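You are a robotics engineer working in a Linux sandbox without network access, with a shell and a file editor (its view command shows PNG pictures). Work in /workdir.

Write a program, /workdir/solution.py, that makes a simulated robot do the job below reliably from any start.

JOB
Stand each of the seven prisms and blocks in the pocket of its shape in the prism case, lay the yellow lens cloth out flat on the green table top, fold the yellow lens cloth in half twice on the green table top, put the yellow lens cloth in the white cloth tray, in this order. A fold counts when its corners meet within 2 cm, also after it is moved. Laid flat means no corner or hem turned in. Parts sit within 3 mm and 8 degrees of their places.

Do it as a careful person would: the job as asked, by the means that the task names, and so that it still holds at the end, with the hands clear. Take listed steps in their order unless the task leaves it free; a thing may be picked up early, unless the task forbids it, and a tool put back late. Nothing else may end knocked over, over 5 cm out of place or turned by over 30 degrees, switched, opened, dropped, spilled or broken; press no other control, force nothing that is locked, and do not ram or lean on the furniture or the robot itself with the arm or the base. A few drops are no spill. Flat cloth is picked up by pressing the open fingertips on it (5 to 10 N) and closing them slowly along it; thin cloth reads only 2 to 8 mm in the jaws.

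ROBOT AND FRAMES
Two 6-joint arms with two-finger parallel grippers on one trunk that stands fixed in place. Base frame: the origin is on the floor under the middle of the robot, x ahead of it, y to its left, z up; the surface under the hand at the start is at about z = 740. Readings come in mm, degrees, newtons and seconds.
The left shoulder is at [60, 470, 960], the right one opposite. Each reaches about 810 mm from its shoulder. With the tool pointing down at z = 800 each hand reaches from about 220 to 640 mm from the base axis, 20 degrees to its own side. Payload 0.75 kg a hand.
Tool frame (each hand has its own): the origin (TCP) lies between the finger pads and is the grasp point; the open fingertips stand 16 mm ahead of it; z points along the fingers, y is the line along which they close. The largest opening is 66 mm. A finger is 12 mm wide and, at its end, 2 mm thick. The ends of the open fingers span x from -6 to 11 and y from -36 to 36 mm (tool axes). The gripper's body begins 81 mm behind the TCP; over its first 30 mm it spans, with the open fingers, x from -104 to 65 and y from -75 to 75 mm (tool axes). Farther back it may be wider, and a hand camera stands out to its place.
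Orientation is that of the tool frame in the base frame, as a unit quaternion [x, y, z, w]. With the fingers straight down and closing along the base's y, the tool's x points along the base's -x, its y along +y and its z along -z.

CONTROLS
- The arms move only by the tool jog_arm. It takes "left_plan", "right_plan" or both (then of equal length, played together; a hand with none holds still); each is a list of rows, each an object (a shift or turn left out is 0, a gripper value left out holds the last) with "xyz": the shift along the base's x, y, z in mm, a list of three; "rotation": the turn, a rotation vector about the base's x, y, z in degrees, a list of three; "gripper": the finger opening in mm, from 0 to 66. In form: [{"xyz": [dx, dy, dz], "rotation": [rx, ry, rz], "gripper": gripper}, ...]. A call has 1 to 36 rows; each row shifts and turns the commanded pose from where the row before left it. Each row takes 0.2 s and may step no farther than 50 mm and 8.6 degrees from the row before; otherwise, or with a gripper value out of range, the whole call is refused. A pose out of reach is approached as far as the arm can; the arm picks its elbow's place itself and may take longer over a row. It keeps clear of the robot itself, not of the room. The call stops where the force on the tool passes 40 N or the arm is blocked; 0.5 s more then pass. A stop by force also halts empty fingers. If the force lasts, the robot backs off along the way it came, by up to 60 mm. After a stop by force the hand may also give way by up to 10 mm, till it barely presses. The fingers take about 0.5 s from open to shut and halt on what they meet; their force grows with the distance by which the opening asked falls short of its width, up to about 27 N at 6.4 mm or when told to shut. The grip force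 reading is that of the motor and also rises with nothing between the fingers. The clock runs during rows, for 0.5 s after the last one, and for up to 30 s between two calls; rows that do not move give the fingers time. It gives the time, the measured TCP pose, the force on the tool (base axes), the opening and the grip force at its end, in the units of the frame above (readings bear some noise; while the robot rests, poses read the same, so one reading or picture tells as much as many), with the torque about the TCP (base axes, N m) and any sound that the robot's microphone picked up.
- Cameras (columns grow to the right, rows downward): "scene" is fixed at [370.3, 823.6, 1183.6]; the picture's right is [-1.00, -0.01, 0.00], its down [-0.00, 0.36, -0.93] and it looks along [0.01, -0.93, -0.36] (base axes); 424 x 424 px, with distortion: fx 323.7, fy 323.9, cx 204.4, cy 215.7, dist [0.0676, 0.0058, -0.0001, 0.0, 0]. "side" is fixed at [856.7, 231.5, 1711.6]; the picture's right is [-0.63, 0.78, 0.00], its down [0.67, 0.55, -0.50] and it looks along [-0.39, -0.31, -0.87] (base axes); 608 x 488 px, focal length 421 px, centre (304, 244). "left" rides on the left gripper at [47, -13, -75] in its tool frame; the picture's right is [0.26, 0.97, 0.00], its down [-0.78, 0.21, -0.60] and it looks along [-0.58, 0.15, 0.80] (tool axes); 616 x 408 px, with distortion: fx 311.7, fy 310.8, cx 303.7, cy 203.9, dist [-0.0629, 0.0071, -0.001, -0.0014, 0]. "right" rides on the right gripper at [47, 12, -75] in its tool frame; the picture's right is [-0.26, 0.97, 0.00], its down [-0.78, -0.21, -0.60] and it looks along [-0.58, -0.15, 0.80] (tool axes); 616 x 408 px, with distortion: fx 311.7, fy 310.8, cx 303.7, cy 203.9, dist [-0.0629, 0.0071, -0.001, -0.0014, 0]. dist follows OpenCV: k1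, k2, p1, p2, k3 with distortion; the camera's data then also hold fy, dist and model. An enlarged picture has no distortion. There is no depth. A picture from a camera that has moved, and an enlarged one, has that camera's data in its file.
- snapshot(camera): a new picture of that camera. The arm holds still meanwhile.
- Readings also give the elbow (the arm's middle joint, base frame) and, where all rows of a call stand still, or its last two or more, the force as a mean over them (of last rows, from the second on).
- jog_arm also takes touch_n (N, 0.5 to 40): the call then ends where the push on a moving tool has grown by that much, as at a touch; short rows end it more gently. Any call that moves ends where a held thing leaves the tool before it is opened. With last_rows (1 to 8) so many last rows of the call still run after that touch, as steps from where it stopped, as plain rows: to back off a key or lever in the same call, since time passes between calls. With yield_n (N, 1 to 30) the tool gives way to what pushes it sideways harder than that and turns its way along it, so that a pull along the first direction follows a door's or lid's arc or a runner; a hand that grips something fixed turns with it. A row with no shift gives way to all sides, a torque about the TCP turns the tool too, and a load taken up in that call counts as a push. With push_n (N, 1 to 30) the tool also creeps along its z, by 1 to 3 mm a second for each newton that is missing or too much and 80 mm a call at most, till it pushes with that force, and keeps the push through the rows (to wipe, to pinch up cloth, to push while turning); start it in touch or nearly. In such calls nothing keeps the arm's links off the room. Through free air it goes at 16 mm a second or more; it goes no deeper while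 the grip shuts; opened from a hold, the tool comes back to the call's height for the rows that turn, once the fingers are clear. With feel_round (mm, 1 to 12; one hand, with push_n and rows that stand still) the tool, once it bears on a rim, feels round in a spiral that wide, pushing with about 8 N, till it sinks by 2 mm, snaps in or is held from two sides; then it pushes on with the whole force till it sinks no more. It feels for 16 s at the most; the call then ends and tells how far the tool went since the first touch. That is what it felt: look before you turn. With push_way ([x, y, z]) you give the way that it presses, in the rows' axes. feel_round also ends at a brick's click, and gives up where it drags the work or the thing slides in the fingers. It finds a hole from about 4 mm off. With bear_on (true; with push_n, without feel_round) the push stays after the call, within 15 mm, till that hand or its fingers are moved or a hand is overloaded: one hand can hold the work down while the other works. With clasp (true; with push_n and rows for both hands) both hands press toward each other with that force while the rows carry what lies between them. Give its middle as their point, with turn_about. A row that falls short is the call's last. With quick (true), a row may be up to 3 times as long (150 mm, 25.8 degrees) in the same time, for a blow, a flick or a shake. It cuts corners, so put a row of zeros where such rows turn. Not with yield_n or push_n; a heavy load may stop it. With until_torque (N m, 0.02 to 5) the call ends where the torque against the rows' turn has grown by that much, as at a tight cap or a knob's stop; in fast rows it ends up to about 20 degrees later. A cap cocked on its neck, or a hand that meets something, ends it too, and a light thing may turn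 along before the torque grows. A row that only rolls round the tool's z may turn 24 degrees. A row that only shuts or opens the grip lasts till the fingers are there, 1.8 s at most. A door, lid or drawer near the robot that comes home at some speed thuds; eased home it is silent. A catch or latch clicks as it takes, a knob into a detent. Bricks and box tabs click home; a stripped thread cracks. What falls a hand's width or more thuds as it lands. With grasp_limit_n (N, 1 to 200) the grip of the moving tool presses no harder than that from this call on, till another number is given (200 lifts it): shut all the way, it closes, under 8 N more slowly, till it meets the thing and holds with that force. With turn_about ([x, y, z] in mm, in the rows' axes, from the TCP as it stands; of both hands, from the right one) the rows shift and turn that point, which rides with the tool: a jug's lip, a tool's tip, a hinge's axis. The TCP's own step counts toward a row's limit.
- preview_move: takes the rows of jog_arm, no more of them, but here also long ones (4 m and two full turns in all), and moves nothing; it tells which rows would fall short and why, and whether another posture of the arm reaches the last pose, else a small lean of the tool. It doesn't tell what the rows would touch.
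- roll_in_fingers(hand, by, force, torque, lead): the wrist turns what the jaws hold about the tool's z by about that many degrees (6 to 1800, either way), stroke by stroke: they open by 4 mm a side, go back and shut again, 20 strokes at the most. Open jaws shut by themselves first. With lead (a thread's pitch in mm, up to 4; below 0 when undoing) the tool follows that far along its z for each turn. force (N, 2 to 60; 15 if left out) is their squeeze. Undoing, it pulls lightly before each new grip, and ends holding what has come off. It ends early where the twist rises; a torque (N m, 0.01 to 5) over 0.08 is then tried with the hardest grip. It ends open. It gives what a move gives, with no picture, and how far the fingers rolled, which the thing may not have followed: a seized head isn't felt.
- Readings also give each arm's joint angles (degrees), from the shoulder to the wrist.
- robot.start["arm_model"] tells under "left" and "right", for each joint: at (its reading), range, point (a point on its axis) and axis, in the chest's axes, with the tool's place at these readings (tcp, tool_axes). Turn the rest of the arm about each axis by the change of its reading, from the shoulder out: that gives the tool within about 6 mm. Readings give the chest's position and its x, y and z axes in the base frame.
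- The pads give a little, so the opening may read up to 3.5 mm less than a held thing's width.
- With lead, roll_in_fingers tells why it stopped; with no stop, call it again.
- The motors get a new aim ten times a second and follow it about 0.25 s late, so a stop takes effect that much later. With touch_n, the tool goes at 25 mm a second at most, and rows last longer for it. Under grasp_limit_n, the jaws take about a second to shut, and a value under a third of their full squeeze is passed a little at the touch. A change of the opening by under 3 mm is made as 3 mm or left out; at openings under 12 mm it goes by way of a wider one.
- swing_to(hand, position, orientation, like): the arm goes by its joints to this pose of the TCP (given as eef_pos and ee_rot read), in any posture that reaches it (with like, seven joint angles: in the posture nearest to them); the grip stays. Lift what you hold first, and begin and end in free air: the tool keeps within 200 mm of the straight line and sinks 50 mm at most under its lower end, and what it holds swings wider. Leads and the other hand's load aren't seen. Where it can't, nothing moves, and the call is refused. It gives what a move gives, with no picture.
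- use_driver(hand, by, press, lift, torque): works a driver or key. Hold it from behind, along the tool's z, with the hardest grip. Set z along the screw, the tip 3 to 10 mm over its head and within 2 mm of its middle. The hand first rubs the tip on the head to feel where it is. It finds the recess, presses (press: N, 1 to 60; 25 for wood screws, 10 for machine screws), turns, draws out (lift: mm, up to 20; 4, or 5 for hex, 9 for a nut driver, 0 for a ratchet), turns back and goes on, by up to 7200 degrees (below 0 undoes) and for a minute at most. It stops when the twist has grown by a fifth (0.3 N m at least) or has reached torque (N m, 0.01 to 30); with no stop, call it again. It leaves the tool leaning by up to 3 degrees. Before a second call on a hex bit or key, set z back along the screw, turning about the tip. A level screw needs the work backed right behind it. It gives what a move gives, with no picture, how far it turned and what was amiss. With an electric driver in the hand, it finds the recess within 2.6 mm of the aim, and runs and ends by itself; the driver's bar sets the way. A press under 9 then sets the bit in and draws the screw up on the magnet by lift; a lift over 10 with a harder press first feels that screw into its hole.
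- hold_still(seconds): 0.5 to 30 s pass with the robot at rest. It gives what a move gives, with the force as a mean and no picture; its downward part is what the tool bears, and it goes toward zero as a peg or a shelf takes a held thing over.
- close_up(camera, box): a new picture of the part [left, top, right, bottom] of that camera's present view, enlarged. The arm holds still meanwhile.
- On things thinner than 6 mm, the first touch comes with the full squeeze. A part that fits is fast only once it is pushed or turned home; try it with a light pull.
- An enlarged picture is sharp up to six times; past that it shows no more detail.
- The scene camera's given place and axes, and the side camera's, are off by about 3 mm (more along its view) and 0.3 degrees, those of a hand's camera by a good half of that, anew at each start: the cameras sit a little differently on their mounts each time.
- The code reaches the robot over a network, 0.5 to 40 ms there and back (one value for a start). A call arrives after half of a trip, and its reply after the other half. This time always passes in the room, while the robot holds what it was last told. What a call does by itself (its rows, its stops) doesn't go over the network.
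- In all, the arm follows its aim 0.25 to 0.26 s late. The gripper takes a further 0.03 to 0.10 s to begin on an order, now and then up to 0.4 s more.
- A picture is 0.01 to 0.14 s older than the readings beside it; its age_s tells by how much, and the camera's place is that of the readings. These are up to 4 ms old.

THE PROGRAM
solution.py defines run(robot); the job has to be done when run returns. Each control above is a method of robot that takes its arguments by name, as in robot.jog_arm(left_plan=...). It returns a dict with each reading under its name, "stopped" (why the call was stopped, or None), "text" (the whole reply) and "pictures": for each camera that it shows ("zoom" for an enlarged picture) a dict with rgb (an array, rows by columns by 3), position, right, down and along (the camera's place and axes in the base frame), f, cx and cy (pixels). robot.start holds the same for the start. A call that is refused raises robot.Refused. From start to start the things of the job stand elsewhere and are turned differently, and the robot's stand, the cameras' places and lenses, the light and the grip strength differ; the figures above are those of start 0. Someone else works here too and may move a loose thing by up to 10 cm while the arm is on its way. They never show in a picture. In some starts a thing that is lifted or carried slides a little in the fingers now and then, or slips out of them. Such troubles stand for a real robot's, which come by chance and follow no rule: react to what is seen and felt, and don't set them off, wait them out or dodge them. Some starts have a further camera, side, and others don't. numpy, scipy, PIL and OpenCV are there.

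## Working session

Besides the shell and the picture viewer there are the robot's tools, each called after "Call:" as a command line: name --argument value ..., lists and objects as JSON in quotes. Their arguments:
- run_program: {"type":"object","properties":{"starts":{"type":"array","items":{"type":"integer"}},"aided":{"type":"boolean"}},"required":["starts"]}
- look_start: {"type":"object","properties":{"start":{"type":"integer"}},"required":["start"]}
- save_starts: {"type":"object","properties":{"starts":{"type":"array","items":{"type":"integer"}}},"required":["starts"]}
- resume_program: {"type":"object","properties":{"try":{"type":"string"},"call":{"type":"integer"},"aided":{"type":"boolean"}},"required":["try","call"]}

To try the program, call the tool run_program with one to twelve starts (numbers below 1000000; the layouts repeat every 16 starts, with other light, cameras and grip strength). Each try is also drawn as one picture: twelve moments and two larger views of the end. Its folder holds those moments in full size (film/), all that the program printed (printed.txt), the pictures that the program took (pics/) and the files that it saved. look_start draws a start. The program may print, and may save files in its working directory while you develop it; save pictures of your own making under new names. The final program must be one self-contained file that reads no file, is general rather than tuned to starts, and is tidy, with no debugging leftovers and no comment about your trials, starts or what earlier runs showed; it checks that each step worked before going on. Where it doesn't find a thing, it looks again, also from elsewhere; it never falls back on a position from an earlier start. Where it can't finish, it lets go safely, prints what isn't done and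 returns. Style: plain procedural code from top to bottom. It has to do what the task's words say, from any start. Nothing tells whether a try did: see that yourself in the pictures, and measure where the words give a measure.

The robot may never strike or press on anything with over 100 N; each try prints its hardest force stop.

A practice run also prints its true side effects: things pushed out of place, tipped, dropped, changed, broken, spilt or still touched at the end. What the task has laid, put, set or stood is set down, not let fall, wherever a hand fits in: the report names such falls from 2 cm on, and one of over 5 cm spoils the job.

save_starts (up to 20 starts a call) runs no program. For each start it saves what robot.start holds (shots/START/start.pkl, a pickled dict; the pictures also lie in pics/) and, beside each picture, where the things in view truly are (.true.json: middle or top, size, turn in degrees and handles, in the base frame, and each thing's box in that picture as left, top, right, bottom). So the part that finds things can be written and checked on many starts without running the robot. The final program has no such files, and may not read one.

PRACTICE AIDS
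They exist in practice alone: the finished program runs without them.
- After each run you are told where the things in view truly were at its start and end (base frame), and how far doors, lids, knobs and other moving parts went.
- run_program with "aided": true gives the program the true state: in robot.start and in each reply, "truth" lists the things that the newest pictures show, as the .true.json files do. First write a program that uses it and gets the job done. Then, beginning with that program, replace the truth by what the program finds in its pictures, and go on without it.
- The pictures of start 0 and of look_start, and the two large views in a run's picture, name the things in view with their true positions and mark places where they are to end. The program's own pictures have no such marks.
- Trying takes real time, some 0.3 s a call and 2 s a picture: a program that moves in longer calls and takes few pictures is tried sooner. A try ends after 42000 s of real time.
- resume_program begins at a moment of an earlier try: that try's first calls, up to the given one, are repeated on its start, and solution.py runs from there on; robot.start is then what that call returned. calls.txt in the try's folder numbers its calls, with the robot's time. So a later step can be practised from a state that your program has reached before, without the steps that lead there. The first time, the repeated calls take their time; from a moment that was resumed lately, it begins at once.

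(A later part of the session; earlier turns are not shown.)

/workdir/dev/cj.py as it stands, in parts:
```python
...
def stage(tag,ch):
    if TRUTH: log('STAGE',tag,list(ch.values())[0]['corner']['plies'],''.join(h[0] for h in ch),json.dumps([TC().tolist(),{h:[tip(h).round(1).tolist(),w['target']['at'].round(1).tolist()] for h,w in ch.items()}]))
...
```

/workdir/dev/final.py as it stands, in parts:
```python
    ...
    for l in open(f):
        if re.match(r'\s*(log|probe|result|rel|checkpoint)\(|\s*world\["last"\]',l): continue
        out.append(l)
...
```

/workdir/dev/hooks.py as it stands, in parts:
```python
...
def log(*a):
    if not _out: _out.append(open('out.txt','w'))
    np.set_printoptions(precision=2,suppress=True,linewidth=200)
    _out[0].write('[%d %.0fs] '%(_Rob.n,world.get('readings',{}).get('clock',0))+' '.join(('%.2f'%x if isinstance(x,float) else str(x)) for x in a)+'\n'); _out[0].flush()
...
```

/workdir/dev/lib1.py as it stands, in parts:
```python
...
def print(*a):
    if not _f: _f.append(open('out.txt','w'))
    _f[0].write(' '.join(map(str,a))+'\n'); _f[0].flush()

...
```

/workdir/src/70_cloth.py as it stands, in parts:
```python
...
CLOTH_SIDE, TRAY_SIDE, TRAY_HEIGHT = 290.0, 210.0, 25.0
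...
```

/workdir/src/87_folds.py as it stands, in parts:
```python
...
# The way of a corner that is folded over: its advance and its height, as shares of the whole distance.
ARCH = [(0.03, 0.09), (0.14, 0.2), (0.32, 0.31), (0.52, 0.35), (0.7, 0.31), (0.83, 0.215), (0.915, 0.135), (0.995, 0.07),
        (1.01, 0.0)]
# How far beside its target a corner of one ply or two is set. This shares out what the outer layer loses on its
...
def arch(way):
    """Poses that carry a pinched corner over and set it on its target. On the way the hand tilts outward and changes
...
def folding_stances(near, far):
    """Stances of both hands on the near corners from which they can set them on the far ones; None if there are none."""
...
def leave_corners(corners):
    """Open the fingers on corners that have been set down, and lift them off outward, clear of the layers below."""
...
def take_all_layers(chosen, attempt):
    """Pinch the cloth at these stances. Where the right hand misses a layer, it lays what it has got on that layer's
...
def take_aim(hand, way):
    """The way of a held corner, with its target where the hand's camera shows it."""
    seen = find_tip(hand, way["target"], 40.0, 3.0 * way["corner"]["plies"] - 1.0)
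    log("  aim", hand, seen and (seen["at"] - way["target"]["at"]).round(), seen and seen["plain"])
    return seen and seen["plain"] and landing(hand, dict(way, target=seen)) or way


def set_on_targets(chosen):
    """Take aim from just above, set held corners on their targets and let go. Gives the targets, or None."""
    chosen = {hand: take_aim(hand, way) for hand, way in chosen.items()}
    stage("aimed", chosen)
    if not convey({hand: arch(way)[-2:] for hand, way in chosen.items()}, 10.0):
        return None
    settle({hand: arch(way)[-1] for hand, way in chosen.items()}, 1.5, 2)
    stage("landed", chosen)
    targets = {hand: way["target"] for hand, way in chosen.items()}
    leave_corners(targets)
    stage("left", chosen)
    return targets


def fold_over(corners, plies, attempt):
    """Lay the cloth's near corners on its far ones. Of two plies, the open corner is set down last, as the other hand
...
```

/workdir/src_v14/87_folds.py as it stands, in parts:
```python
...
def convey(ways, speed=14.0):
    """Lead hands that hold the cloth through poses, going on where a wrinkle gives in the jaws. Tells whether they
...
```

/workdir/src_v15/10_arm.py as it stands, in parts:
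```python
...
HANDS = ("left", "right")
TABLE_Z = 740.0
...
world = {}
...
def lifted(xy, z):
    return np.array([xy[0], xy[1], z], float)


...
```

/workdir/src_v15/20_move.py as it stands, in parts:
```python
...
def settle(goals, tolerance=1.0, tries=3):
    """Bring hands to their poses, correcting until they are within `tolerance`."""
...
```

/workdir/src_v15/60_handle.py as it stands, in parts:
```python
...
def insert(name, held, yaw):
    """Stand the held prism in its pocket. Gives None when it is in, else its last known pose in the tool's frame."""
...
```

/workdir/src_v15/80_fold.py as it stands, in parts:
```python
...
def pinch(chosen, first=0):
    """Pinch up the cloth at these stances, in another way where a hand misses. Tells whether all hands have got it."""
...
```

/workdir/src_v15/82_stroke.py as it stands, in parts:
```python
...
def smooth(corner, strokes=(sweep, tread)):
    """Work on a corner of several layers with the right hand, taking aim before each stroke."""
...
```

```bash
cd /workdir && cat > dev/s3.py <<'E'
import glob,sys,json,re,numpy as np,itertools
from scipy.spatial.distance import pdist
np.set_printoptions(linewidth=220,suppress=True)
R=[]
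for r in sorted(sum((glob.glob('/workdir/runs/%s*'%p) for p in sys.argv[1:]),[])):
    S={}; L=open(r+'/out.txt').read().split('\n')
    for i,l in enumerate(L):
        m=re.search(r'STAGE (\w+) 2 (\w+) (.*)',l)
        if m:
            d=json.loads(m[3]); S[m[1]+m[2]]=(np.array(d[0]),d[1])
        if 'fold_over' in l and 'leftr' in S:
            s=[x for x in L[i:i+6] if 'SEE' in x][0]
            T=np.array(json.loads(re.search(r'\((\[\[.*\]\])',s)[1]),float)
            T0=S['firstlr'][0]; o=np.argsort(T0[:,2]); b,t=o[:2],o[2:]
            f=lambda k:(S[k][0][t].mean(0)-S[k][0][b].mean(0))[:2].round().astype(int)
            B=lambda k:S[k][0][b].mean(0)[:2]
            e=(T[t].mean(0)-T[b].mean(0))[:2]
            print(r[-3:],round(pdist(T).max()),'| bot move',(B('aimedl')-B('firstlr')).round(),(B('aimedr')-B('aimedl')).round(),(B('leftr')-B('aimedr')).round(),'aimerr',(S['firstlr'][1]['right'][1]-B('firstlr')).round(),(S['aimedr'][1]['right'][1]-B('aimedr')).round(),
              '| top-bot landed',f('landedr'),'left',f('leftr'),'end',e.round(), 'top-target',(T[t].mean(0)[:2]-S['aimedr'][1]['right'][1]).round())
            R.append((T[o],e,S['aimedr'][1]['right'][1]-B('aimedr'),f('leftr'))); S={}
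E=np.array([r[1] for r in R]); print(len(E),E.mean(0),np.cov(E.T))
A=np.array([r[2] for r in R]); print('aim',A.mean(0),np.cov(A.T)); print('rest',(E-A).mean(0),np.cov((E-A).T))
o=[]
for c,d in itertools.product(range(-10,11),range(-5,20)):
    D=np.array([pdist(r[0]+[[0,0,0],[0,0,0],[c,d,0],[c,d,0]]).max() for r in R]); o.append((np.minimum(D,24).mean().round(1),np.mean(D<=20).round(2),np.mean(D<=16).round(2),c,d))
print(sorted(o)[:4])
E
python3 dev/s3.py 120 | cut -c1-220
```

```text
166 37 | bot move [0. 0.] [14. 20.] [0. 2.] aimerr [-3. -5.] [-13. -17.] | top-bot landed [-36   3] left [-18 -12] end [ -7. -28.] top-target [ 15. -13.]
166 16 | bot move [0. 1.] [6. 8.] [2. 2.] aimerr [-0. -4.] [-3. -8.] | top-bot landed [-24  13] left [-18   8] end [-0. -9.] top-target [20. -9.]
166 13 | bot move [0. 0.] [14. 16.] [-3. -0.] aimerr [ 0. -5.] [ 0. -8.] | top-bot landed [-13  11] left [-4 -2] end [-4. -8.] top-target [ 2. -6.]
167 15 | bot move [6. 1.] [5. 5.] [ 0. -4.] aimerr [ 6. -4.] [ -0. -10.] | top-bot landed [-20   8] left [-5 -2] end [  1. -10.] top-target [ 20. -11.]
167 17 | bot move [1. 0.] [14. 12.] [ 2. -3.] aimerr [ 8. -5.] [ -4. -11.] | top-bot landed [-26   7] left [-14  -5] end [ -8. -12.] top-target [ 18. -12.]
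168 30 | bot move [0. 0.] [-0. -4.] [-6. -4.] aimerr [ -1. -10.] [ -2. -20.] | top-bot landed [-18  10] left [ 0 -3] end [ 8. -9.] top-target [22.  4.]
168 35 | bot move [1. 0.] [12. 18.] [ 1. -1.] aimerr [  2. -11.] [-16. -25.] | top-bot landed [-32 -10] left [ -9 -23] end [ -4. -30.] top-target [19. -0.]
169 28 | bot move [12.  2.] [4. 1.] [ 0. -2.] aimerr [ 0. -4.] [-7. -9.] | top-bot landed [-26   9] left [-10  -6] end [ -6. -19.] top-target [22. -8.]
169 34 | bot move [0. 0.] [12. 20.] [ 0. -4.] aimerr [ 5. -2.] [-16. -11.] | top-bot landed [-36   5] left [-18 -16] end [-10. -27.] top-target [ 12. -24.]
169 30 | bot move [ 2. -0.] [ 4. -4.] [-4. -2.] aimerr [  0. -12.] [  0. -11.] | top-bot landed [-11  10] left [-2  0] end [ 0. -8.] top-target [ 8. -7.]
170 29 | bot move [1. 0.] [-4. -2.] [-6. -4.] aimerr [ -2. -12.] [ -2. -14.] | top-bot landed [-13   4] left [  0 -12] end [  9. -18.] top-target [ 4. -8.]
170 27 | bot move [4. 1.] [14. 16.] [ 0. -0.] aimerr [ -4. -12.] [-23. -22.] | top-bot landed [-38   6] left [-22  -6] end [-15. -14.] top-target [22. -2.]
170 18 | bot move [2. 0.] [16. 13.] [-3. -2.] aimerr [ -3. -10.] [-15. -16.] | top-bot landed [-28   6] left [-12  -8] end [ -6. -14.] top-target [11. -6.]
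171 29 | bot move [4. 0.] [6. 3.] [-1. -4.] aimerr [  1. -10.] [-10. -23.] | top-bot landed [-24   4] left [-11  -5] end [  2. -22.] top-target [19. -3.]
171 26 | bot move [0. 0.] [ 0. -2.] [-4. -6.] aimerr [-2. -7.] [-2. -8.] | top-bot landed [-6 26] left [ 6 20] end [20. -2.] top-target [24. -5.]
172 20 | bot move [0. 0.] [8. 0.] [ 2. -0.] aimerr [ 5. -1.] [ 3. -5.] | top-bot landed [-15   8] left [0 0] end [ 11. -14.] top-target [ 19. -12.]
172 17 | bot move [ 0. -0.] [ 1. -4.] [ 2. -2.] aimerr [  2. -10.] [  2. -12.] | top-bot landed [-22  12] left [-8 -8] end [  6. -11.] top-target [ 19. -14.]
172 19 | bot move [3. 1.] [ 2. -3.] [-2. -2.] aimerr [ 8. -3.] [ 9. -2.] | top-bot landed [-12  16] left [5 2] end [6. 0.] top-target [18.  5.]
173 14 | bot move [ 4. -7.] [ 4. -6.] [ 3. -3.] aimerr [-3. -1.] [1. 2.] | top-bot landed [-19  18] left [-11   8] end [-4. -6.] top-target [  6. -14.]
173 14 | bot move [0. 0.] [ 1. -1.] [0. 0.] aimerr [2. 0.] [-0. -0.] | top-bot landed [-16  22] left [-12  16] end [-8.  6.] top-target [ 7. -1.]
174 12 | bot move [6. 1.] [12. 12.] [-6. -8.] aimerr [ 3. -2.] [-8. -7.] | top-bot landed [-19  11] left [-2 -5] end [ 0. -8.] top-target [  8. -15.]
174 28 | bot move [1. 0.] [14. 16.] [-5. -6.] aimerr [ 2. -3.] [-13. -17.] | top-bot landed [-26  -2] left [-11 -12] end [ -2. -24.] top-target [  3. -15.]
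175 24 | bot move [2. 0.] [14. 14.] [ 2. -1.] aimerr [-3.  1.] [-20.  -6.] | top-bot landed [-37  14] left [-22  -1] end [ -9. -13.] top-target [26. -7.]
175 28 | bot move [ 0. -1.] [-6. -6.] [-14. -10.] aimerr [-1.  3.] [4. 6.] | top-bot landed [-2 35] left [ 4 20] end [20.  4.] top-target [ 11. -12.]
175 24 | bot move [ 0. -1.] [10. 12.] [-5.  3.] aimerr [ 1. 12.] [-2. -0.] | top-bot landed [-14   6] left [  6 -11] end [  8. -18.] top-target [ 20. -16.]
176 28 | bot move [3. 0.] [14. 12.] [-2. -2.] aimerr [1. 1.] [-9. -4.] | top-bot landed [-28   2] left [ -8 -12] end [ -2. -21.] top-target [ 27. -16.]
177 33 | bot move [ 0. -1.] [ 6. 12.] [-2.  1.] aimerr [ 1. -9.] [ -9. -15.] | top-bot landed [-27  10] left [-18  -5] end [ -4. -20.] top-target [17. -3.]
177 18 | bot move [6. 0.] [ 6. -2.] [ 7. -3.] aimerr [ 4. -6.] [ 2. -5.] | top-bot landed [-22  28] left [-10  10] end [-2. -6.] top-target [ 6. -8.]
28 [ -0.10714286 -12.83928571] [[71.33994709 29.29563492]
 [29.29563492 82.87136243]]
aim [ -5.46428571 -10.01785714] [[63.00015873 37.17436508]
 [37.17436508 58.71707672]]
rest [ 5.35714286 -2.82142857] [[49.3247619  -2.93132275]
 [-2.93132275 52.8121164 ]]
[(np.float64(18.2), np.float64(0.46), np.float64(0.36), 3, 14), (np.float64(18.2), np.float64(0.5), np.float64(0.29), 3, 12), (np.float64(18.2), np.float64(0.5), np.float64(0.29), 4, 12), (np.float64(18.2), np.float64(0.
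```

```bash
cd /workdir && cat >> dev/s3.py <<'E'
E
python3 - <<'E'
import re
s=open('/workdir/dev/s3.py').read()
s=s.replace("f('leftr'))); S={}","f('leftr'),np.array(S['firstlr'][1]['right'][1])-B('aimedl'))); S={}").replace("            print(r[-3:]","            0 and print(r[-3:]")
s+='''
F=np.array([r[4] for r in R])
for k in (0,0.4,0.6,0.8,1.0):
    E2=E-k*(A-F); print(k,E2.mean(0),np.cov(E2.T).round().tolist())
    o=[]
    for c,d in itertools.product(range(-10,11),range(-5,20)):
        D=np.array([pdist(r[0]+np.outer([0,0,1,1],np.r_[e2-e+[c,d],0])).max() for r,e,e2 in zip(R,E,E2)]); o.append((np.minimum(D,24).mean().round(1),np.mean(D<=20).round(2),np.mean(D<=16).round(2),c,d))
    print(np.array(sorted(o)[:2]).tolist())
'''
import sys; sys.argv=['x','120']; exec(s)
E
diff <(sed -n '/^def take_aim/,/^def corner_spreads/p' src_v15/87_folds.py) /dev/null | cut -c3-; grep -n "ARCH =" -A2 src_v15/87_folds.py; grep -n "^ALLOW" src_v15/87_folds.py
```

```text
28 [ -0.10714286 -12.83928571] [[71.33994709 29.29563492]
 [29.29563492 82.87136243]]
aim [ -5.46428571 -10.01785714] [[63.00015873 37.17436508]
 [37.17436508 58.71707672]]
rest [ 5.35714286 -2.82142857] [[49.3247619  -2.93132275]
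 [-2.93132275 52.8121164 ]]
[(np.float64(18.2), np.float64(0.46), np.float64(0.36), 3, 14), (np.float64(18.2), np.float64(0.5), np.float64(0.29), 3, 12), (np.float64(18.2), np.float64(0.5), np.float64(0.29), 4, 12), (np.float64(18.2), np.float64(0.5), np.float64(0.32), 2, 13)]
0 [ -0.10714286 -12.83928571] [[71.0, 29.0], [29.0, 83.0]]
[[18.2, 0.46, 0.36, 3.0, 14.0], [18.2, 0.5, 0.29, 3.0, 12.0]]
0.4 [  1.68285732 -10.67214286] [[52.0, 10.0], [10.0, 60.0]]
[[17.2, 0.68, 0.32, 0.0, 12.0], [17.2, 0.68, 0.36, 1.0, 12.0]]
0.6 [ 2.5778574  -9.58857143] [[48.0, 3.0], [3.0, 51.0]]
[[16.9, 0.71, 0.39, -1.0, 11.0], [17.0, 0.61, 0.32, -2.0, 10.0]]
0.8 [ 3.47285749 -8.505     ] [[50.0, -2.0], [-2.0, 44.0]]
[[16.8, 0.68, 0.39, -3.0, 9.0], [16.9, 0.61, 0.43, -4.0, 10.0]]
1.0 [ 4.36785758 -7.42142857] [[55.0, -5.0], [-5.0, 39.0]]
[[16.8, 0.61, 0.43, -5.0, 7.0], [16.9, 0.61, 0.39, -4.0, 6.0]]
30d0
def take_aim(hand, way):
    """The way of a held corner, with its target where the hand's camera shows it."""
    seen = find_tip(hand, way["target"], 40.0, 3.0 * way["corner"]["plies"] - 1.0)
    log("  aim", hand, seen and (seen["at"] - way["target"]["at"]).round(), seen and seen["plain"])
    return seen and seen["plain"] and landing(hand, dict(way, target=seen)) or way


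def fold_over(corners, plies, attempt):
    """Lay the cloth's near corners on its far ones. Tells whether the hands got through."""
    near = {hand: dict(corner, plies=plies) for hand, corner in zip(HANDS, corners[1:3])}
    chosen = folding_stances(near, dict(zip(HANDS, corners[0::3])))
    log(" fold", chosen and {h[0]: (round(w["yaw"]), w["lean"], w["turn"], round(w["cost"])) for h, w in chosen.items()})
    if chosen is None or not (pinch(chosen) if plies == 1 else take_all_layers(chosen, attempt)):
        return False
    if not convey({hand: arch(way)[:6] for hand, way in chosen.items()}):
        return False
    chosen = {hand: take_aim(hand, way) for hand, way in chosen.items()}
    if not convey({hand: arch(way)[6:] for hand, way in chosen.items()}, 10.0):
        return False
    settle({hand: arch(way)[-1] for hand, way in chosen.items()}, 1.5, 2)
    far = {hand: way["target"] for hand, way in chosen.items()}
    leave_corners(far)
    rel("let go", far)
    if plies == 2:
        smooth(far["right"])
    world["cloth"] = lifted(np.mean([corner["at"] for corner in far.values()], axis=0) - [CLOTH_SIDE / 4, 0.0], TABLE_Z)
    return True


def corner_spreads(corner):
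6:ARCH = [(0.03, 0.09), (0.14, 0.2), (0.32, 0.31), (0.52, 0.35), (0.7, 0.31), (0.83, 0.215), (0.915, 0.135), (0.97, 0.07),
7-        (1.01, 0.0)]
8-# How far beside its target a corner of one ply or two is set. This shares out what the outer layer loses on its
10:ALLOWANCE = {1: (2.0, 4.0, 0.0), 2: (2.0, -2.0, 0.0)}
```

```bash
cd /workdir && cp -r src src_v16 && python3 - <<'E'
import sys; sys.path.insert(0,'dev'); from ed import F
f=F('src/87_folds.py')
s=open('src/87_folds.py').read()
a=s.index('def set_on_targets'); b=s.index('def corner_spreads')
s=s[:a]+'''def fold_over(corners, plies, attempt):
    """Lay the cloth's near corners on its far ones. Of two plies, the open corner is let go first, as the other hand
    may draw the cloth along when it leaves. Tells whether the hands got through."""
    near = {hand: dict(corner, plies=plies) for hand, corner in zip(HANDS, corners[1:3])}
    chosen = folding_stances(near, dict(zip(HANDS, corners[0::3])))
    log(" fold", chosen and {h[0]: (round(w["yaw"]), w["lean"], w["turn"], round(w["cost"])) for h, w in chosen.items()})
    if chosen is None or not (pinch(chosen) if plies == 1 else take_all_layers(chosen, attempt)):
        return False
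    if not convey({hand: arch(way)[:6] for hand, way in chosen.items()}):
        return False
    chosen = {hand: take_aim(hand, way) for hand, way in chosen.items()}
    stage("first", chosen)
    if not convey({hand: arch(way)[6:] for hand, way in chosen.items()}, 10.0):
        return False
    settle({hand: arch(way)[-1] for hand, way in chosen.items()}, 1.5, 2)
    stage("landed", chosen)
    for hands in [HANDS] if plies == 1 else [["right"], ["left"]]:
        leave_corners({hand: chosen[hand]["target"] for hand in hands})
        stage("left" + hands[0], chosen)
    if plies == 2:
        smooth(chosen["right"]["target"])
    world["cloth"] = lifted((corners[0]["at"] + corners[3]["at"]) / 2 - [CLOTH_SIDE / 4, 0.0], TABLE_Z)
    return True


'''+s[b:]
s=s.replace('''(0.83, 0.215), (0.915, 0.135), (0.995, 0.07),
        (1.01, 0.0)]''','''(0.83, 0.215), (0.915, 0.135),
        (0.97, 0.07), (1.01, 0.0)]''').replace('2: (2.0, -2.0, 0.0)}','2: (1.0, 2.0, 0.0)}')
open('src/87_folds.py','w').write(s)
E
sed -i 's/rel|checkpoint)/rel|checkpoint|stage)/' dev/final.py; python3 dev/final.py /tmp/f.py; python3 dev/names.py /tmp/f.py u; awk 'length>120' /tmp/f.py | wc -l; grep -n "^# ----" /tmp/f.py; sed -n 1,400p /tmp/f.py
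```

```text
unused: ['on_plane']
45
23:# ---------------------------------------------------------------- geometry
90:# ---------------------------------------------------------------- the arms' kinematics
209:# ---------------------------------------------------------------- moving the arms
401:# ---------------------------------------------------------------- pictures
534:# ---------------------------------------------------------------- the prisms' shapes and the case
649:# ---------------------------------------------------------------- calibration
781:# ---------------------------------------------------------------- seeing the prisms
1002:# ---------------------------------------------------------------- handling the prisms, with the left hand
1500:# ---------------------------------------------------------------- seeing the cloth and the tray
1777:# ---------------------------------------------------------------- handling the cloth
2145:# ---------------------------------------------------------------- sliding and smoothing the cloth
2373:# ---------------------------------------------------------------- spreading the cloth
2499:# ---------------------------------------------------------------- folding the cloth
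2830:# ---------------------------------------------------------------- the job
"""Stand seven prisms in their case, then spread a lens cloth, fold it twice and put it in its tray.

All lengths are in mm and all angles in degrees. A pose is a pair (position, rotation matrix).
"""
import itertools

import cv2
import numpy as np
from scipy import ndimage
from scipy.signal import find_peaks
from scipy.spatial import cKDTree
from scipy.spatial.distance import pdist
from scipy.spatial.transform import Rotation

HANDS = ("left", "right")
TABLE_Z = 740.0
UP = np.array([0.0, 0.0, 1.0])

# What the program knows at the moment: the robot, its last readings, and a record for each arm.
world = {}


# ---------------------------------------------------------------- geometry

def unit(v):
    v = np.asarray(v, float)
    return v / (np.linalg.norm(v, axis=-1, keepdims=True) + 1e-12)


def turn(axis, angle):
    """Rotation matrix about the base axis 0, 1 or 2."""
    c, s = np.cos(np.radians(angle)), np.sin(np.radians(angle))
    i, j = (axis + 1) % 3, (axis + 2) % 3
    R = np.eye(3)
    R[i, i] = R[j, j] = c
    R[j, i], R[i, j] = s, -s
    return R


def to_matrix(rotvec):
    return cv2.Rodrigues(np.radians(np.asarray(rotvec, float)))[0]


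def to_rotvec(R):
    return Rotation.from_matrix(R).as_rotvec(degrees=True)


def heading(v):
    return float(np.degrees(np.arctan2(v[1], v[0])))


def bearing(angle):
    return np.array([np.cos(np.radians(angle)), np.sin(np.radians(angle)), 0.0])


def wrap(angle, period=360.0):
    return (angle + period / 2) % period - period / 2


def lifted(xy, z):
    return np.array([xy[0], xy[1], z], float)


def pointing(yaw, lean=0.0):
    """Fingers down, leaning by `lean` toward the heading `yaw`, and closing across that heading."""
    return turn(2, yaw) @ turn(1, 180.0 - lean)


def compose(a, b):
    return a[0] + a[1] @ b[0], a[1] @ b[1]


def inverse(a):
    return -a[1].T @ a[0], a[1].T


def apply(pose, points):
    return np.asarray(points, float) @ pose[1].T + pose[0]


def blend(a, b, t):
    return a[0] + t * (b[0] - a[0]), to_matrix(t * to_rotvec(b[1] @ a[1].T)) @ a[1]


def gap(a, b):
    """Distance and angle between two poses."""
    return float(np.linalg.norm(a[0] - b[0])), float(np.linalg.norm(to_rotvec(a[1] @ b[1].T)))


# ---------------------------------------------------------------- the arms' kinematics

UPPER_ARM, ELBOW_SET, FOREARM, HAND_LENGTH = 305.9, 11.22, 299.9, 199.8
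JOINTS = [0, 1, 3, 4, 5, 6]
JOINT_LOW = np.array([-175.0, -104.0, 25.0, -175.0, -105.0, -175.0])
JOINT_HIGH = np.array([175.0, 70.0, 178.0, 175.0, 126.0, 175.0])
SENSE = {"left": np.array([-1, 1, 1, -1, 1, -1.0]), "right": np.ones(6)}
TOOL_AXES = turn(1, 90.0)
USUAL_WRIST = np.array([0.0, 0.0, 0.0, 0.0, 90.0, 0.0])


def chain(hand, q):
    """Tool pose, elbow and wrist of the ideal arm at the joint angles q."""
    q = q * SENSE[hand]
    waist = turn(2, q[0])
    elbow = world[hand]["shoulder"] + waist @ turn(1, q[1] + ELBOW_SET)[:, 2] * UPPER_ARM
    forearm = waist @ turn(1, q[1] + q[2] - 90.0)
    wrist = elbow + forearm[:, 0] * FOREARM
    R = forearm @ turn(0, q[3]) @ turn(1, q[4]) @ turn(0, q[5]) @ TOOL_AXES
    return (wrist + R[:, 2] * HAND_LENGTH, R), elbow, wrist


def ideal_joints(hand, pose, near):
    """Joint angles of the ideal arm for a pose, with the wrist's posture nearest to `near`; None beyond reach."""
    d = pose[0] - pose[1][:, 2] * HAND_LENGTH - world[hand]["shoulder"]
    span, rise = np.linalg.norm(d), np.degrees(np.arctan2(d[2], np.hypot(d[0], d[1])))
    if not 60.0 < span < UPPER_ARM + FOREARM - 0.5:
        return None
    at_shoulder = np.degrees(np.arccos((UPPER_ARM ** 2 + span ** 2 - FOREARM ** 2) / (2 * UPPER_ARM * span)))
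    at_wrist = np.degrees(np.arccos((FOREARM ** 2 + span ** 2 - UPPER_ARM ** 2) / (2 * FOREARM * span)))
    waist, shoulder, pitch = heading(d), 90.0 - rise - at_shoulder - ELBOW_SET, at_wrist - rise
    W = (turn(2, waist) @ turn(1, pitch)).T @ pose[1] @ TOOL_AXES.T
    bend = np.degrees(np.arccos(np.clip(W[0, 0], -1, 1)))
    roll, spin = heading([-W[2, 0], W[1, 0]]), heading([W[0, 2], W[0, 1]])
    options = [np.array([waist, shoulder, pitch + 90.0 - shoulder, *w]) * SENSE[hand]
               for w in ((roll, bend, spin), (wrap(roll + 180.0), -bend, wrap(spin + 180.0)))]
    return min(options, key=lambda q: np.abs(q - near)[3:5].sum())


def gravity_load(hand, q):
    """Rough torque of the arm's weight on each joint, in N m."""
    (_, R), elbow, wrist = chain(hand, q)
    shoulder, waist = world[hand]["shoulder"], q[0] * SENSE[hand][0]
    out, along = bearing(waist), unit(wrist - elbow)
    hand_centre = wrist + 90.0 * R[:, 2] - 15.0 * R[:, 0]
    moment = np.cross(hand_centre - wrist, -UP) * 0.009
    pitch_axis = to_matrix(along * q[3] * SENSE[hand][3]) @ bearing(waist + 90.0)
    at_elbow = ((hand_centre - elbow) * 0.009 + (wrist - elbow) * 0.0035) @ out
    at_shoulder = at_elbow + (elbow - shoulder) @ out * 0.020
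    return np.array([0.0, at_shoulder, at_elbow, moment @ along, moment @ pitch_axis, moment @ R[:, 2]]) * SENSE[hand]


# The calibration of an arm: joint zeros, joint flex, shift and tilt of its foot, shift and tilt of its camera.
ZEROS, FLEX, FOOT_SHIFT, FOOT_TILT, LENS_SHIFT, LENS_TILT = (
    slice(0, 6), slice(6, 12), slice(12, 15), slice(15, 18), slice(18, 21), slice(21, 24))
CALIBRATION_SPREAD = np.array([1.0, 0.8, 0.8, 3.0, 2.0, 3.0] + [0.01, 0.06, 0.1, 0.5, 0.5, 0.01]
                              + [1.0] * 3 + [0.3] * 3 + [2.0] * 3 + [0.2] * 3)


def foot_pose(hand, calibration):
    R, shoulder = to_matrix(calibration[FOOT_TILT]), world[hand]["shoulder"]
    return shoulder - R @ shoulder + calibration[FOOT_SHIFT], R


def tool_at(hand, q, calibration=None, load=None):
    """Where the tool truly is when the joints read q."""
    c = world[hand]["calibration"] if calibration is None else calibration
    load = gravity_load(hand, q) if load is None else load
    return compose(foot_pose(hand, c), chain(hand, q + c[ZEROS] + c[FLEX] * load)[0])


def camera_mount(hand, calibration=None):
    c = world[hand]["calibration"] if calibration is None else calibration
    position, R = world[hand]["mount"]
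    return position + c[LENS_SHIFT], to_matrix(c[LENS_TILT]) @ R


def joints_for(hand, pose, near=None, margin=2.0):
    """Joint readings that truly bring the tool to a pose; None if it is out of reach."""
    c = world[hand]["calibration"]
    near = world[hand]["q"] if near is None else near
    q = ideal_joints(hand, compose(inverse(foot_pose(hand, c)), pose), near + c[ZEROS])
    if q is None:
        return None
    q = q - c[ZEROS] - c[FLEX] * gravity_load(hand, q - c[ZEROS])
    room = np.array([1.0, 1.0, 4.0, 3.0, 2.0, 3.0]) * margin
    return q if np.all((q > JOINT_LOW + room) & (q < JOINT_HIGH - room)) else None


def posture_for(hand, pose, margin=2.0):
    """Joints for a pose with the wrist bent the usual way and clear of its straight position; else None."""
    q = joints_for(hand, pose, USUAL_WRIST, margin)
    return q if q is not None and q[4] > 14.0 and abs(q[3]) < 110.0 else None


def tool(hand):
    return tool_at(hand, world[hand]["q"])


def opening(hand):
    return world["readings"][hand + "_opening"]


def read_joints(hand, readings):
    """Joint angles, sharpened with the finer readings of the elbow and the tool."""
    q = np.array(readings[hand + "_joint angles"], float)[JOINTS]
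    R = Rotation.from_quat(readings[hand + "_ee_rot"]).as_matrix()

    def misfit(x):
        (position, axes), elbow, _ = chain(hand, x)
        twist = axes @ R.T
        return np.r_[(x - q) / 0.04, (position - readings[hand + "_eef_pos"]) / 0.15,
                     (elbow - readings[hand + "_elbow"]) / 0.2, (twist - twist.T)[[2, 0, 1], [1, 2, 0]] / 0.0016]

    r = misfit(q)
    slope = np.array([(misfit(q + 0.01 * e) - r) / 0.01 for e in np.eye(6)]).T
    return q - np.linalg.lstsq(slope, r, rcond=None)[0]


# ---------------------------------------------------------------- moving the arms

# A joint rests short of its command: its weight sags it, and friction holds it anywhere in a band.
# An arm's "slack" tells where in that band each joint is, from -1 to 1.
SAG = np.array([0.0, 0.17, 0.125, 0.5, 0.6, 0.0])
BAND = np.array([0.15, 0.50, 0.48, 0.12, 0.20, 0.15])
BAND_PER_LOAD = np.array([0.0, 0.09, 0.0, 0.0, 0.0, 0.0])


def friction_band(hand, q):
    return BAND + BAND_PER_LOAD * np.abs(gravity_load(hand, q))


def command_for(hand, q, slack):
    return q - SAG * gravity_load(hand, q) + slack * friction_band(hand, q)


def take_readings(reply, commands=None):
    """Note a reply; `commands` holds the last joint command of each hand that was moved."""
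    world["readings"] = reply
    for hand in HANDS:
        arm = world[hand]
        q = read_joints(hand, reply)
        if commands and hand in commands:
            command = q if reply["stopped"] else commands[hand]
            slack = (command - command_for(hand, q, 0.0)) / friction_band(hand, q)
            arm["slack"] = np.clip(slack, -1.0, 1.0)
        arm["q"] = q
    return reply


def rows_along(hand, path):
    """The rows that lead the joints through `path`, and the last joint command."""
    arm = world[hand]
    q, slack = arm["q"], arm["slack"]
    command = command_for(hand, q, slack)
    pose, rows = chain(hand, command)[0], []
    for target in path:
        moving = np.abs(target - q) > 0.03
        slack, q = np.where(moving, np.sign(target - q), slack), np.where(moving, target, q)
        command = command_for(hand, target, slack)
        ahead = chain(hand, command)[0]
        rows.append({"xyz": ahead[0] - pose[0], "rotation": to_rotvec(ahead[1] @ pose[1].T)})
        pose = ahead
    return rows, command


def within_row_limits(rows):
    """Carry what exceeds a row's limits over to the next row."""
    shift, twist, result = np.zeros(3), np.eye(3), []
    for row in rows:
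        shift, twist = shift + row["xyz"], to_matrix(row["rotation"]) @ twist
        step = shift * min(1.0, 49.0 / (np.linalg.norm(shift) + 1e-9))
        rotvec = to_rotvec(twist)
        rotvec *= min(1.0, 8.5 / (np.linalg.norm(rotvec) + 1e-9))
        shift, twist = shift - step, twist @ to_matrix(-rotvec)
        result.append(dict(row, xyz=step.tolist(), rotation=rotvec.tolist()))
    return result


def follow(paths, grips=None, **options):
    """Lead one or both hands through joint paths of equal length; `grips` gives openings row by row."""
    count = len(next(iter(paths.values())))
    for first in range(0, count, 36):
        plans, commands = {}, {}
        for hand, path in paths.items():
            rows, commands[hand] = rows_along(hand, path[first:first + 36])
            for row, grip in zip(rows, (grips or {}).get(hand, [])[first:first + 36]):
                row["gripper"] = float(np.clip(grip, 0.0, 66.0))
            plans[hand + "_plan"] = within_row_limits(rows)
        reply = take_readings(world["robot"].jog_arm(**plans, **options), commands)
        if reply["stopped"]:
            return False
    return True


def pace(tracks, speed):
    """Rows for dense joint tracks of equal length: at most `speed` mm a row, easing in and out."""
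    effort = 0.0
    for hand, track in tracks.items():
        poses = [chain(hand, q)[0] for q in track]
        steps = np.array([gap(a, b) for a, b in zip(poses, poses[1:])])
        swing = np.abs(np.diff(track, axis=0)).max(axis=1)
        effort = np.maximum(effort, np.max([steps[:, 0] / speed, steps[:, 1] / 7.0, swing / 12.0], axis=0))
    marks = np.r_[0.0, np.cumsum(effort + 1e-9)]
    count = int(np.ceil(marks[-1])) + (2 if marks[-1] > 1.0 else 1 if marks[-1] > 0.3 else 0)
    weights = np.minimum(np.minimum(np.arange(1, count + 1) / 2.0, np.arange(count, 0, -1) / 2.5), 1.0)
    at = np.cumsum(weights) / weights.sum() * marks[-1]
    return {hand: np.array([np.interp(at, marks, joint) for joint in np.array(track).T]).T
            for hand, track in tracks.items()}


def straight_track(hand, poses, q=None, steps=8):
    """Joints along straight lines through `poses`, from q on; None where the arm cannot follow them."""
    track = [world[hand]["q"] if q is None else q]
    for goal in poses:
        origin = tool_at(hand, track[-1])
        for t in np.arange(1, steps + 1) / steps:
            ahead = joints_for(hand, blend(origin, goal, t), track[-1], margin=0.5)
            if ahead is None or np.abs(ahead - track[-1]).max() > 60.0:
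                return None
            track.append(ahead)
    return np.array(track)


def move(goals, speed=30.0, grips=None, **options):
    """Move hands in straight lines through their lists of poses. Tells whether they got through."""
    tracks = {hand: straight_track(hand, poses) for hand, poses in goals.items()}
    if any(track is None for track in tracks.values()):
        return False
    return follow(pace(tracks, speed), {hand: [grip] for hand, grip in (grips or {}).items()}, **options)


def settle(goals, tolerance=1.0, tries=3):
    """Bring hands to their poses, correcting until they are within `tolerance`."""
    for _ in range(tries):
        off = {hand: [pose] for hand, pose in goals.items()
               if np.max(np.array(gap(tool(hand), pose)) / [1.0, 0.6]) > tolerance}
        if not off or not move(off, speed=15.0):
            break
    return all(gap(tool(hand), pose)[0] < 3.0 * tolerance for hand, pose in goals.items())


def set_grips(grips, rows=1, **options):
    """Open or shut fingers, evenly over some rows, with the arms at rest."""
    plans = {hand + "_plan": [{"gripper": float(np.clip(g, 0.0, 66.0))}
                              for g in np.linspace(opening(hand), grip, rows + 1)[1:]]
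             for hand, grip in grips.items()}
    return take_readings(world["robot"].jog_arm(**plans, **options))


# A finger's sections in the tool frame: z, least and greatest x, and its inner and outer y from the pad.
FINGER = np.array([[-75.0, -25, 23, 5, 28], [-51, -36, 27, 4, 28], [-34, -29, 13, 3, 24], [16, -7, 5.5, 0, 2.5]])
# The rest of the hand as boxes (middle and half size): rail, camera, housing and wrist.
BODY = np.array([[[0, 0, -95], [33, 77, 16]], [[42, 0, -89], [23, 25, 11]],
                 [[-75, 0, -118], [40, 27, 22]], [[0, 0, -175], [42, 45, 65]]], float)


def box_corners(centre, half):
    return np.asarray(centre, float) + np.array(list(itertools.product((-1, 1), repeat=3))) * half


def finger_corners(section, gape, side):
    z, x_low, x_high, y_in, y_out = section
    return np.array([[x, side * (gape / 2 + y), z] for x in (x_low, x_high) for y in (y_in, y_out)])


BODY_CORNERS = np.concatenate([box_corners(*box) for box in BODY])


def lowest_point(pose, gape=66.0, load=()):
    """Height of the lowest point of the hand and of the points `load` (tool frame) that it carries."""
    fingers = [finger_corners(section, gape, side) for section in FINGER for side in (-1, 1)]
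    return apply(pose, np.concatenate([BODY_CORNERS, *fingers, np.reshape(load, (-1, 3))]))[:, 2].min()


def clearance(pose, gape, points):
    """Distance from the hand, with the space between its fingers, to the nearest of some points."""
    local = apply(inverse(pose), np.reshape(points, (-1, 3)))
    x, y, z = local.T
    x_low, x_high, _, y_out = (np.interp(z, FINGER[:, 0], column) for column in FINGER[:, 1:].T)
    beyond = [np.c_[np.maximum(x_low - x, x - x_high), np.abs(y) - gape / 2 - y_out, np.abs(z + 30.0) - 46.0]]
    beyond += [np.abs(local - middle) - half for middle, half in BODY]
    return min(np.linalg.norm(part.clip(0), axis=1).min(initial=np.inf) for part in beyond)


def swing_track(hand, goal, floor, load):
    """Joints from here to the joints `goal`, arched to keep the hand above `floor`; a load is kept at that height."""
    track = np.linspace(world[hand]["q"], goal, 25)
    ends = [lowest_point(tool_at(hand, q), load=load) for q in track[[0, -1]]]
    for k, way in enumerate(track[1:-1], 1):
        least = min(floor, ends[0] + 25.0 * k, ends[1] + 25.0 * (24 - k))
        most = max(floor, ends[0] - 10.0 * k, ends[1] - 10.0 * (24 - k)) if len(load) else np.inf
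        for _ in range(6):
            pose = tool_at(hand, way)
            height = lowest_point(pose, load=load)
            lack = np.clip(height, least, most) - height
            if abs(lack) < 1.0:
                break
            way[1] -= np.degrees(lack / max(np.linalg.norm((pose[0] - world[hand]["shoulder"])[:2]), 250.0))
    return track


def swing(hand, goal, floor=TABLE_Z + 70.0, speed=45.0, grip=None, load=()):
    """Take a hand through free air to the joints `goal`. Tells whether it arrived."""
    for _ in range(2):
        follow(pace({hand: swing_track(hand, goal, floor, load)}, speed), None if grip is None else {hand: [grip]})
        if gap(tool(hand), tool_at(hand, goal))[0] < 15.0 and np.abs(world[hand]["q"] - goal).max() < 25.0:
            return True
    return False
```

```bash
cd /workdir && awk 'length>120 {print FILENAME":"FNR": "$0}' src/*.py | grep -vE '^\S+\s+(log|probe|rel|result)\(' | sed 's/^src\///'; grep -n "def on_plane" -A8 src/30_see.py; python3 -c "import black" ; python3 -c "import pyflakes"; python3 -c "import pycodestyle"
```

```text
50_prisms.py:102:     patch["clear"] = cv2.warpAffine(np.ones(view["rgb"].shape[:2], np.float32), warp, (size, size)) * ~finger_mask(patch)
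60_handle.py:175:     """Look over the left arm's part of the table until all loose prisms are found; closely at each if one is missing."""
60_handle.py:388:         costs = [(cost + 0.2 * gap(goal, compose(tool("left"), held))[1], goal) for cost, goal in costs if cost is not None]
60_handle.py:392:     move({"left": [shifted(tool("left"), (floor - apply(compose(tool("left"), held), corners_of(name))[:, 2].min()) * UP)]}, 5.0)
70_cloth.py:65:         timed = {hand: tracks[hand][(steps - max(0, side * lag)).clip(0, count - 1)] for hand, side in zip(HANDS, (-1, 1))}
70_cloth.py:142:     """An outline's corners as a rectangle's, counter-clockwise from the far left one as seen along the heading `out`."""
70_cloth.py:149:     """The lengths of the left, near, right and far side between four corners, and how far the outline strays from them."""
70_cloth.py:156:     """Where straight lines along an outline's four sides meet, counter-clockwise from the far left as seen along `out`."""
70_cloth.py:173:     return {"at": quad[k], "inward": inward, "angle": 90.0, "short": depth.min(), "blunt": np.ptp(across[depth < depth.min() + 9.0]) - 18.0}
70_cloth.py:218:     cloth = largest_patch((tint > other + (own - other) * np.interp(shade, (0.2, 0.6), (0.5, 0.68))) | yellow & (shade < 0.1))
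80_fold.py:68:                 ways.append({"cost": cost, "point": point, "yaw": yaw, "lean": lean, "gape": gape, "pose": pose, "q": q})
80_fold.py:159:     high = {hand: shifted(pose, -0.5 * chosen[hand]["lean"] * bearing(chosen[hand]["yaw"])) for hand, pose in poses(42.0).items()}
80_fold.py:160:     move({hand: [high[hand], pose] for hand, pose in poses(13.0).items()}, 15.0, {hand: way["gape"] for hand, way in chosen.items()})
80_fold.py:177:         if not reply["stopped"] and all(opening(hand) < 6.0 or reply[hand + "_gripper_force"] > 12.0 for hand in chosen):
80_fold.py:220:                 (way[k], yaw + spin, min(lean + tilt, most), 0.15 * (abs(spin) + abs(tilt)) + 0.4 * abs(wrap(yaw + spin - yaws[hand][k])))
80_fold.py:290:         way, outward = world[hand]["stance"], heading(end - [0.0, ACROSS[hand] * length / 2, 0.0] - world[hand]["shoulder"])
80_fold.py:299:     for near, dip in ((187.0, 90.0), (200.0, 90.0), (215.0, 0.0), (245.0, 0.0), (290.0, 0.0))[2 if world["edge"] < 210.0 else 0:]:
80_fold.py:314:     return [np.maximum(end + 360.0 * min(x, room) * out + (360.0 * z + 7.0) * UP, [205.0, -np.inf, 0.0]) for x, z in steps]
80_fold.py:333:         cost += 1.5 * (reach - [680.0, 720.0]).clip(0).sum() + 0.3 * abs(lane[8, 1]) + 0.3 * abs(abs(out[1]) * 100.0 - 70.0)
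80_fold.py:363:     first, last = (lifted(point - TRAY_SIDE / 2 * way, TABLE_Z + 8.0) for point in (middle - 28.0 * way, middle + travel - 3.0 * way))
82_stroke.py:33:     swing_all({hand: q for hand, q in over.items() if q is not None}, TABLE_Z + 45.0, max(way["gape"] for way in chosen.values()))
82_stroke.py:45:         for pose in [shifted(way["pose"], 45.0 * UP)] + [shifted(compose(frame, way["own"]), -4.0 * UP) for frame in frames[1:]]:
82_stroke.py:57:         frames[hand] = [compose(blend(first, last, t), (spot + t * taut, np.eye(3))) for t in np.linspace(0.0, 1.0, count + 1)]
82_stroke.py:66:     rub({hand: rows_through([compose(frame, way["own"]) for frame in frames[hand]]) for hand, way in chosen.items()}, 2.0)
82_stroke.py:93:     """Let the cloth's near hem hang over the table's edge and draw it back, which unrolls what is tucked under there."""
82_stroke.py:101:     stages, ways = [(np.array([x, 0.0, 0.0]), turn(1, tilt)) for x, tilt in ((depth, 0), (depth, 8), (depth, -8), (14, 8), (14, -8))], []
82_stroke.py:120:     """Unroll pinched corners: one fingertip of a hand bears on the cloth, and the other sweeps outward just above it."""
82_stroke.py:129:         poses = [shifted(rocked(way["pose"], tilt * axis), (7.0 - gape / 2) * inward) for tilt, gape in zip(tilts, gapes)]
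82_stroke.py:150:         rows[hand] = rows_through([way["pose"]] + [shifted(rocked(way["pose"], tilt * axis), -out * inward) for tilt, out, _ in FINGER_STEP])
85_spread.py:42:             doubt = first["doubt"] + min(second["doubt"], 50.0) + 0.15 * max(0.0, 275.0 - span) + 1.5 * max(0.0, span - 298.0)
85_spread.py:57:     return next((ways for ways in joint_stances(options) if apart_at({hand: ways[hand]["hover"] for hand in HANDS}) > 40.0), None)
87_folds.py:42:         poses.append((first + x * (last - first) + (z * np.linalg.norm(last - first) + 8.0 + 6.0 * abs(R[2, 0])) * UP - R @ TIP, R))
87_folds.py:67:     """Stances of both hands on the near corners from which they can set them on the far ones; None if there are none."""
87_folds.py:73:     return next((ways for ways in joint_stances(options) if apart({hand: way["end"] for hand, way in ways.items()}) > 15.0), None)
87_folds.py:83:         options = [[shifted(pose, shift) for shift in (6.0 * UP + 0.6 * far * out, 20.0 * UP + far * out, 40.0 * UP + far * out - 15.0 * pose[1][:, 2])]
87_folds.py:153:         options = [(middle + 35.0 * UP - back * bearing(sight), sight + 10.0, lean, 2.0 * abs(off) + abs(back + 1.5 * lean - distance))
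87_folds.py:166:     """By how much a packet has turned at each point of the way along which its corner, pointing along `out`, is towed."""
87_folds.py:178:     round_turn = pinch_point(corner, 33.0) + [[0, 0, 12], [-40, 0, 14], [-80, -30, 14], [-105, -80, 14], [-112, -140, 14]]
88_job.py:38:     world.update(tray=find_tray(views), cloth=MAP[cloth].mean(axis=0) if cloth.any() else np.array([580.0, -300.0, TABLE_Z]))
88_job.py:46:     world.update({"place": choose_place(room), "edge": MAP[0, :70, 0][~on_table].max(initial=150.0) + 3.0, "tray's home": world["tray"][0]})
88_job.py:63:     """Slide the cloth to a point, square to the robot and with its long sides pointing ahead. Gives its quadrangle there,
88_job.py:77:             spots, halfway = np.outer([1, -1], (-40.0, 90.0) if across > depth else (0.0, 52.0)), blend(here, there, 0.5)
88_job.py:109:     return corners_meet((3, 2), CLOTH_SIDE, within + 1.0) and fold(goal, 2) and corners_meet((3,), CLOTH_SIDE / 2, within + 1.0)
88_job.py:114:     open corners. Of four layers, the uppermost must not hide all others; what the tray's rim may hide is allowed for."""
88_job.py:120:     shown = [spread for spread in corner_spreads(corners[0]) if spread > 1.8] or [0.0 if depth == CLOTH_SIDE else np.inf]
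25:def on_plane(view, pixels, z):
26-    """Where the rays through these pixels meet the height z."""
27-    flat = (np.asarray(pixels, float) - view["centre"]) / view["focal"]
28-    rays = np.concatenate([flat, np.ones_like(flat[..., :1])], axis=-1) @ view["pose"][1].T
29-    return view["pose"][0] + rays * (z - view["pose"][0][2]) / np.minimum(rays[..., 2:], -1e-3)
30-
31-
32-def inside(view, pixels, border=0.0):
33-    height, width = view["rgb"].shape[:2]Traceback (most recent call last):
  File "<string>", line 1, in <module>
    import black
ModuleNotFoundError: No module named 'black'
Traceback (most recent call last):
  File "<string>", line 1, in <module>
    import pyflakes
ModuleNotFoundError: No module named 'pyflakes'
Traceback (most recent call last):
  File "<string>", line 1, in <module>
    import pycodestyle
ModuleNotFoundError: No module named 'pycodestyle'
```

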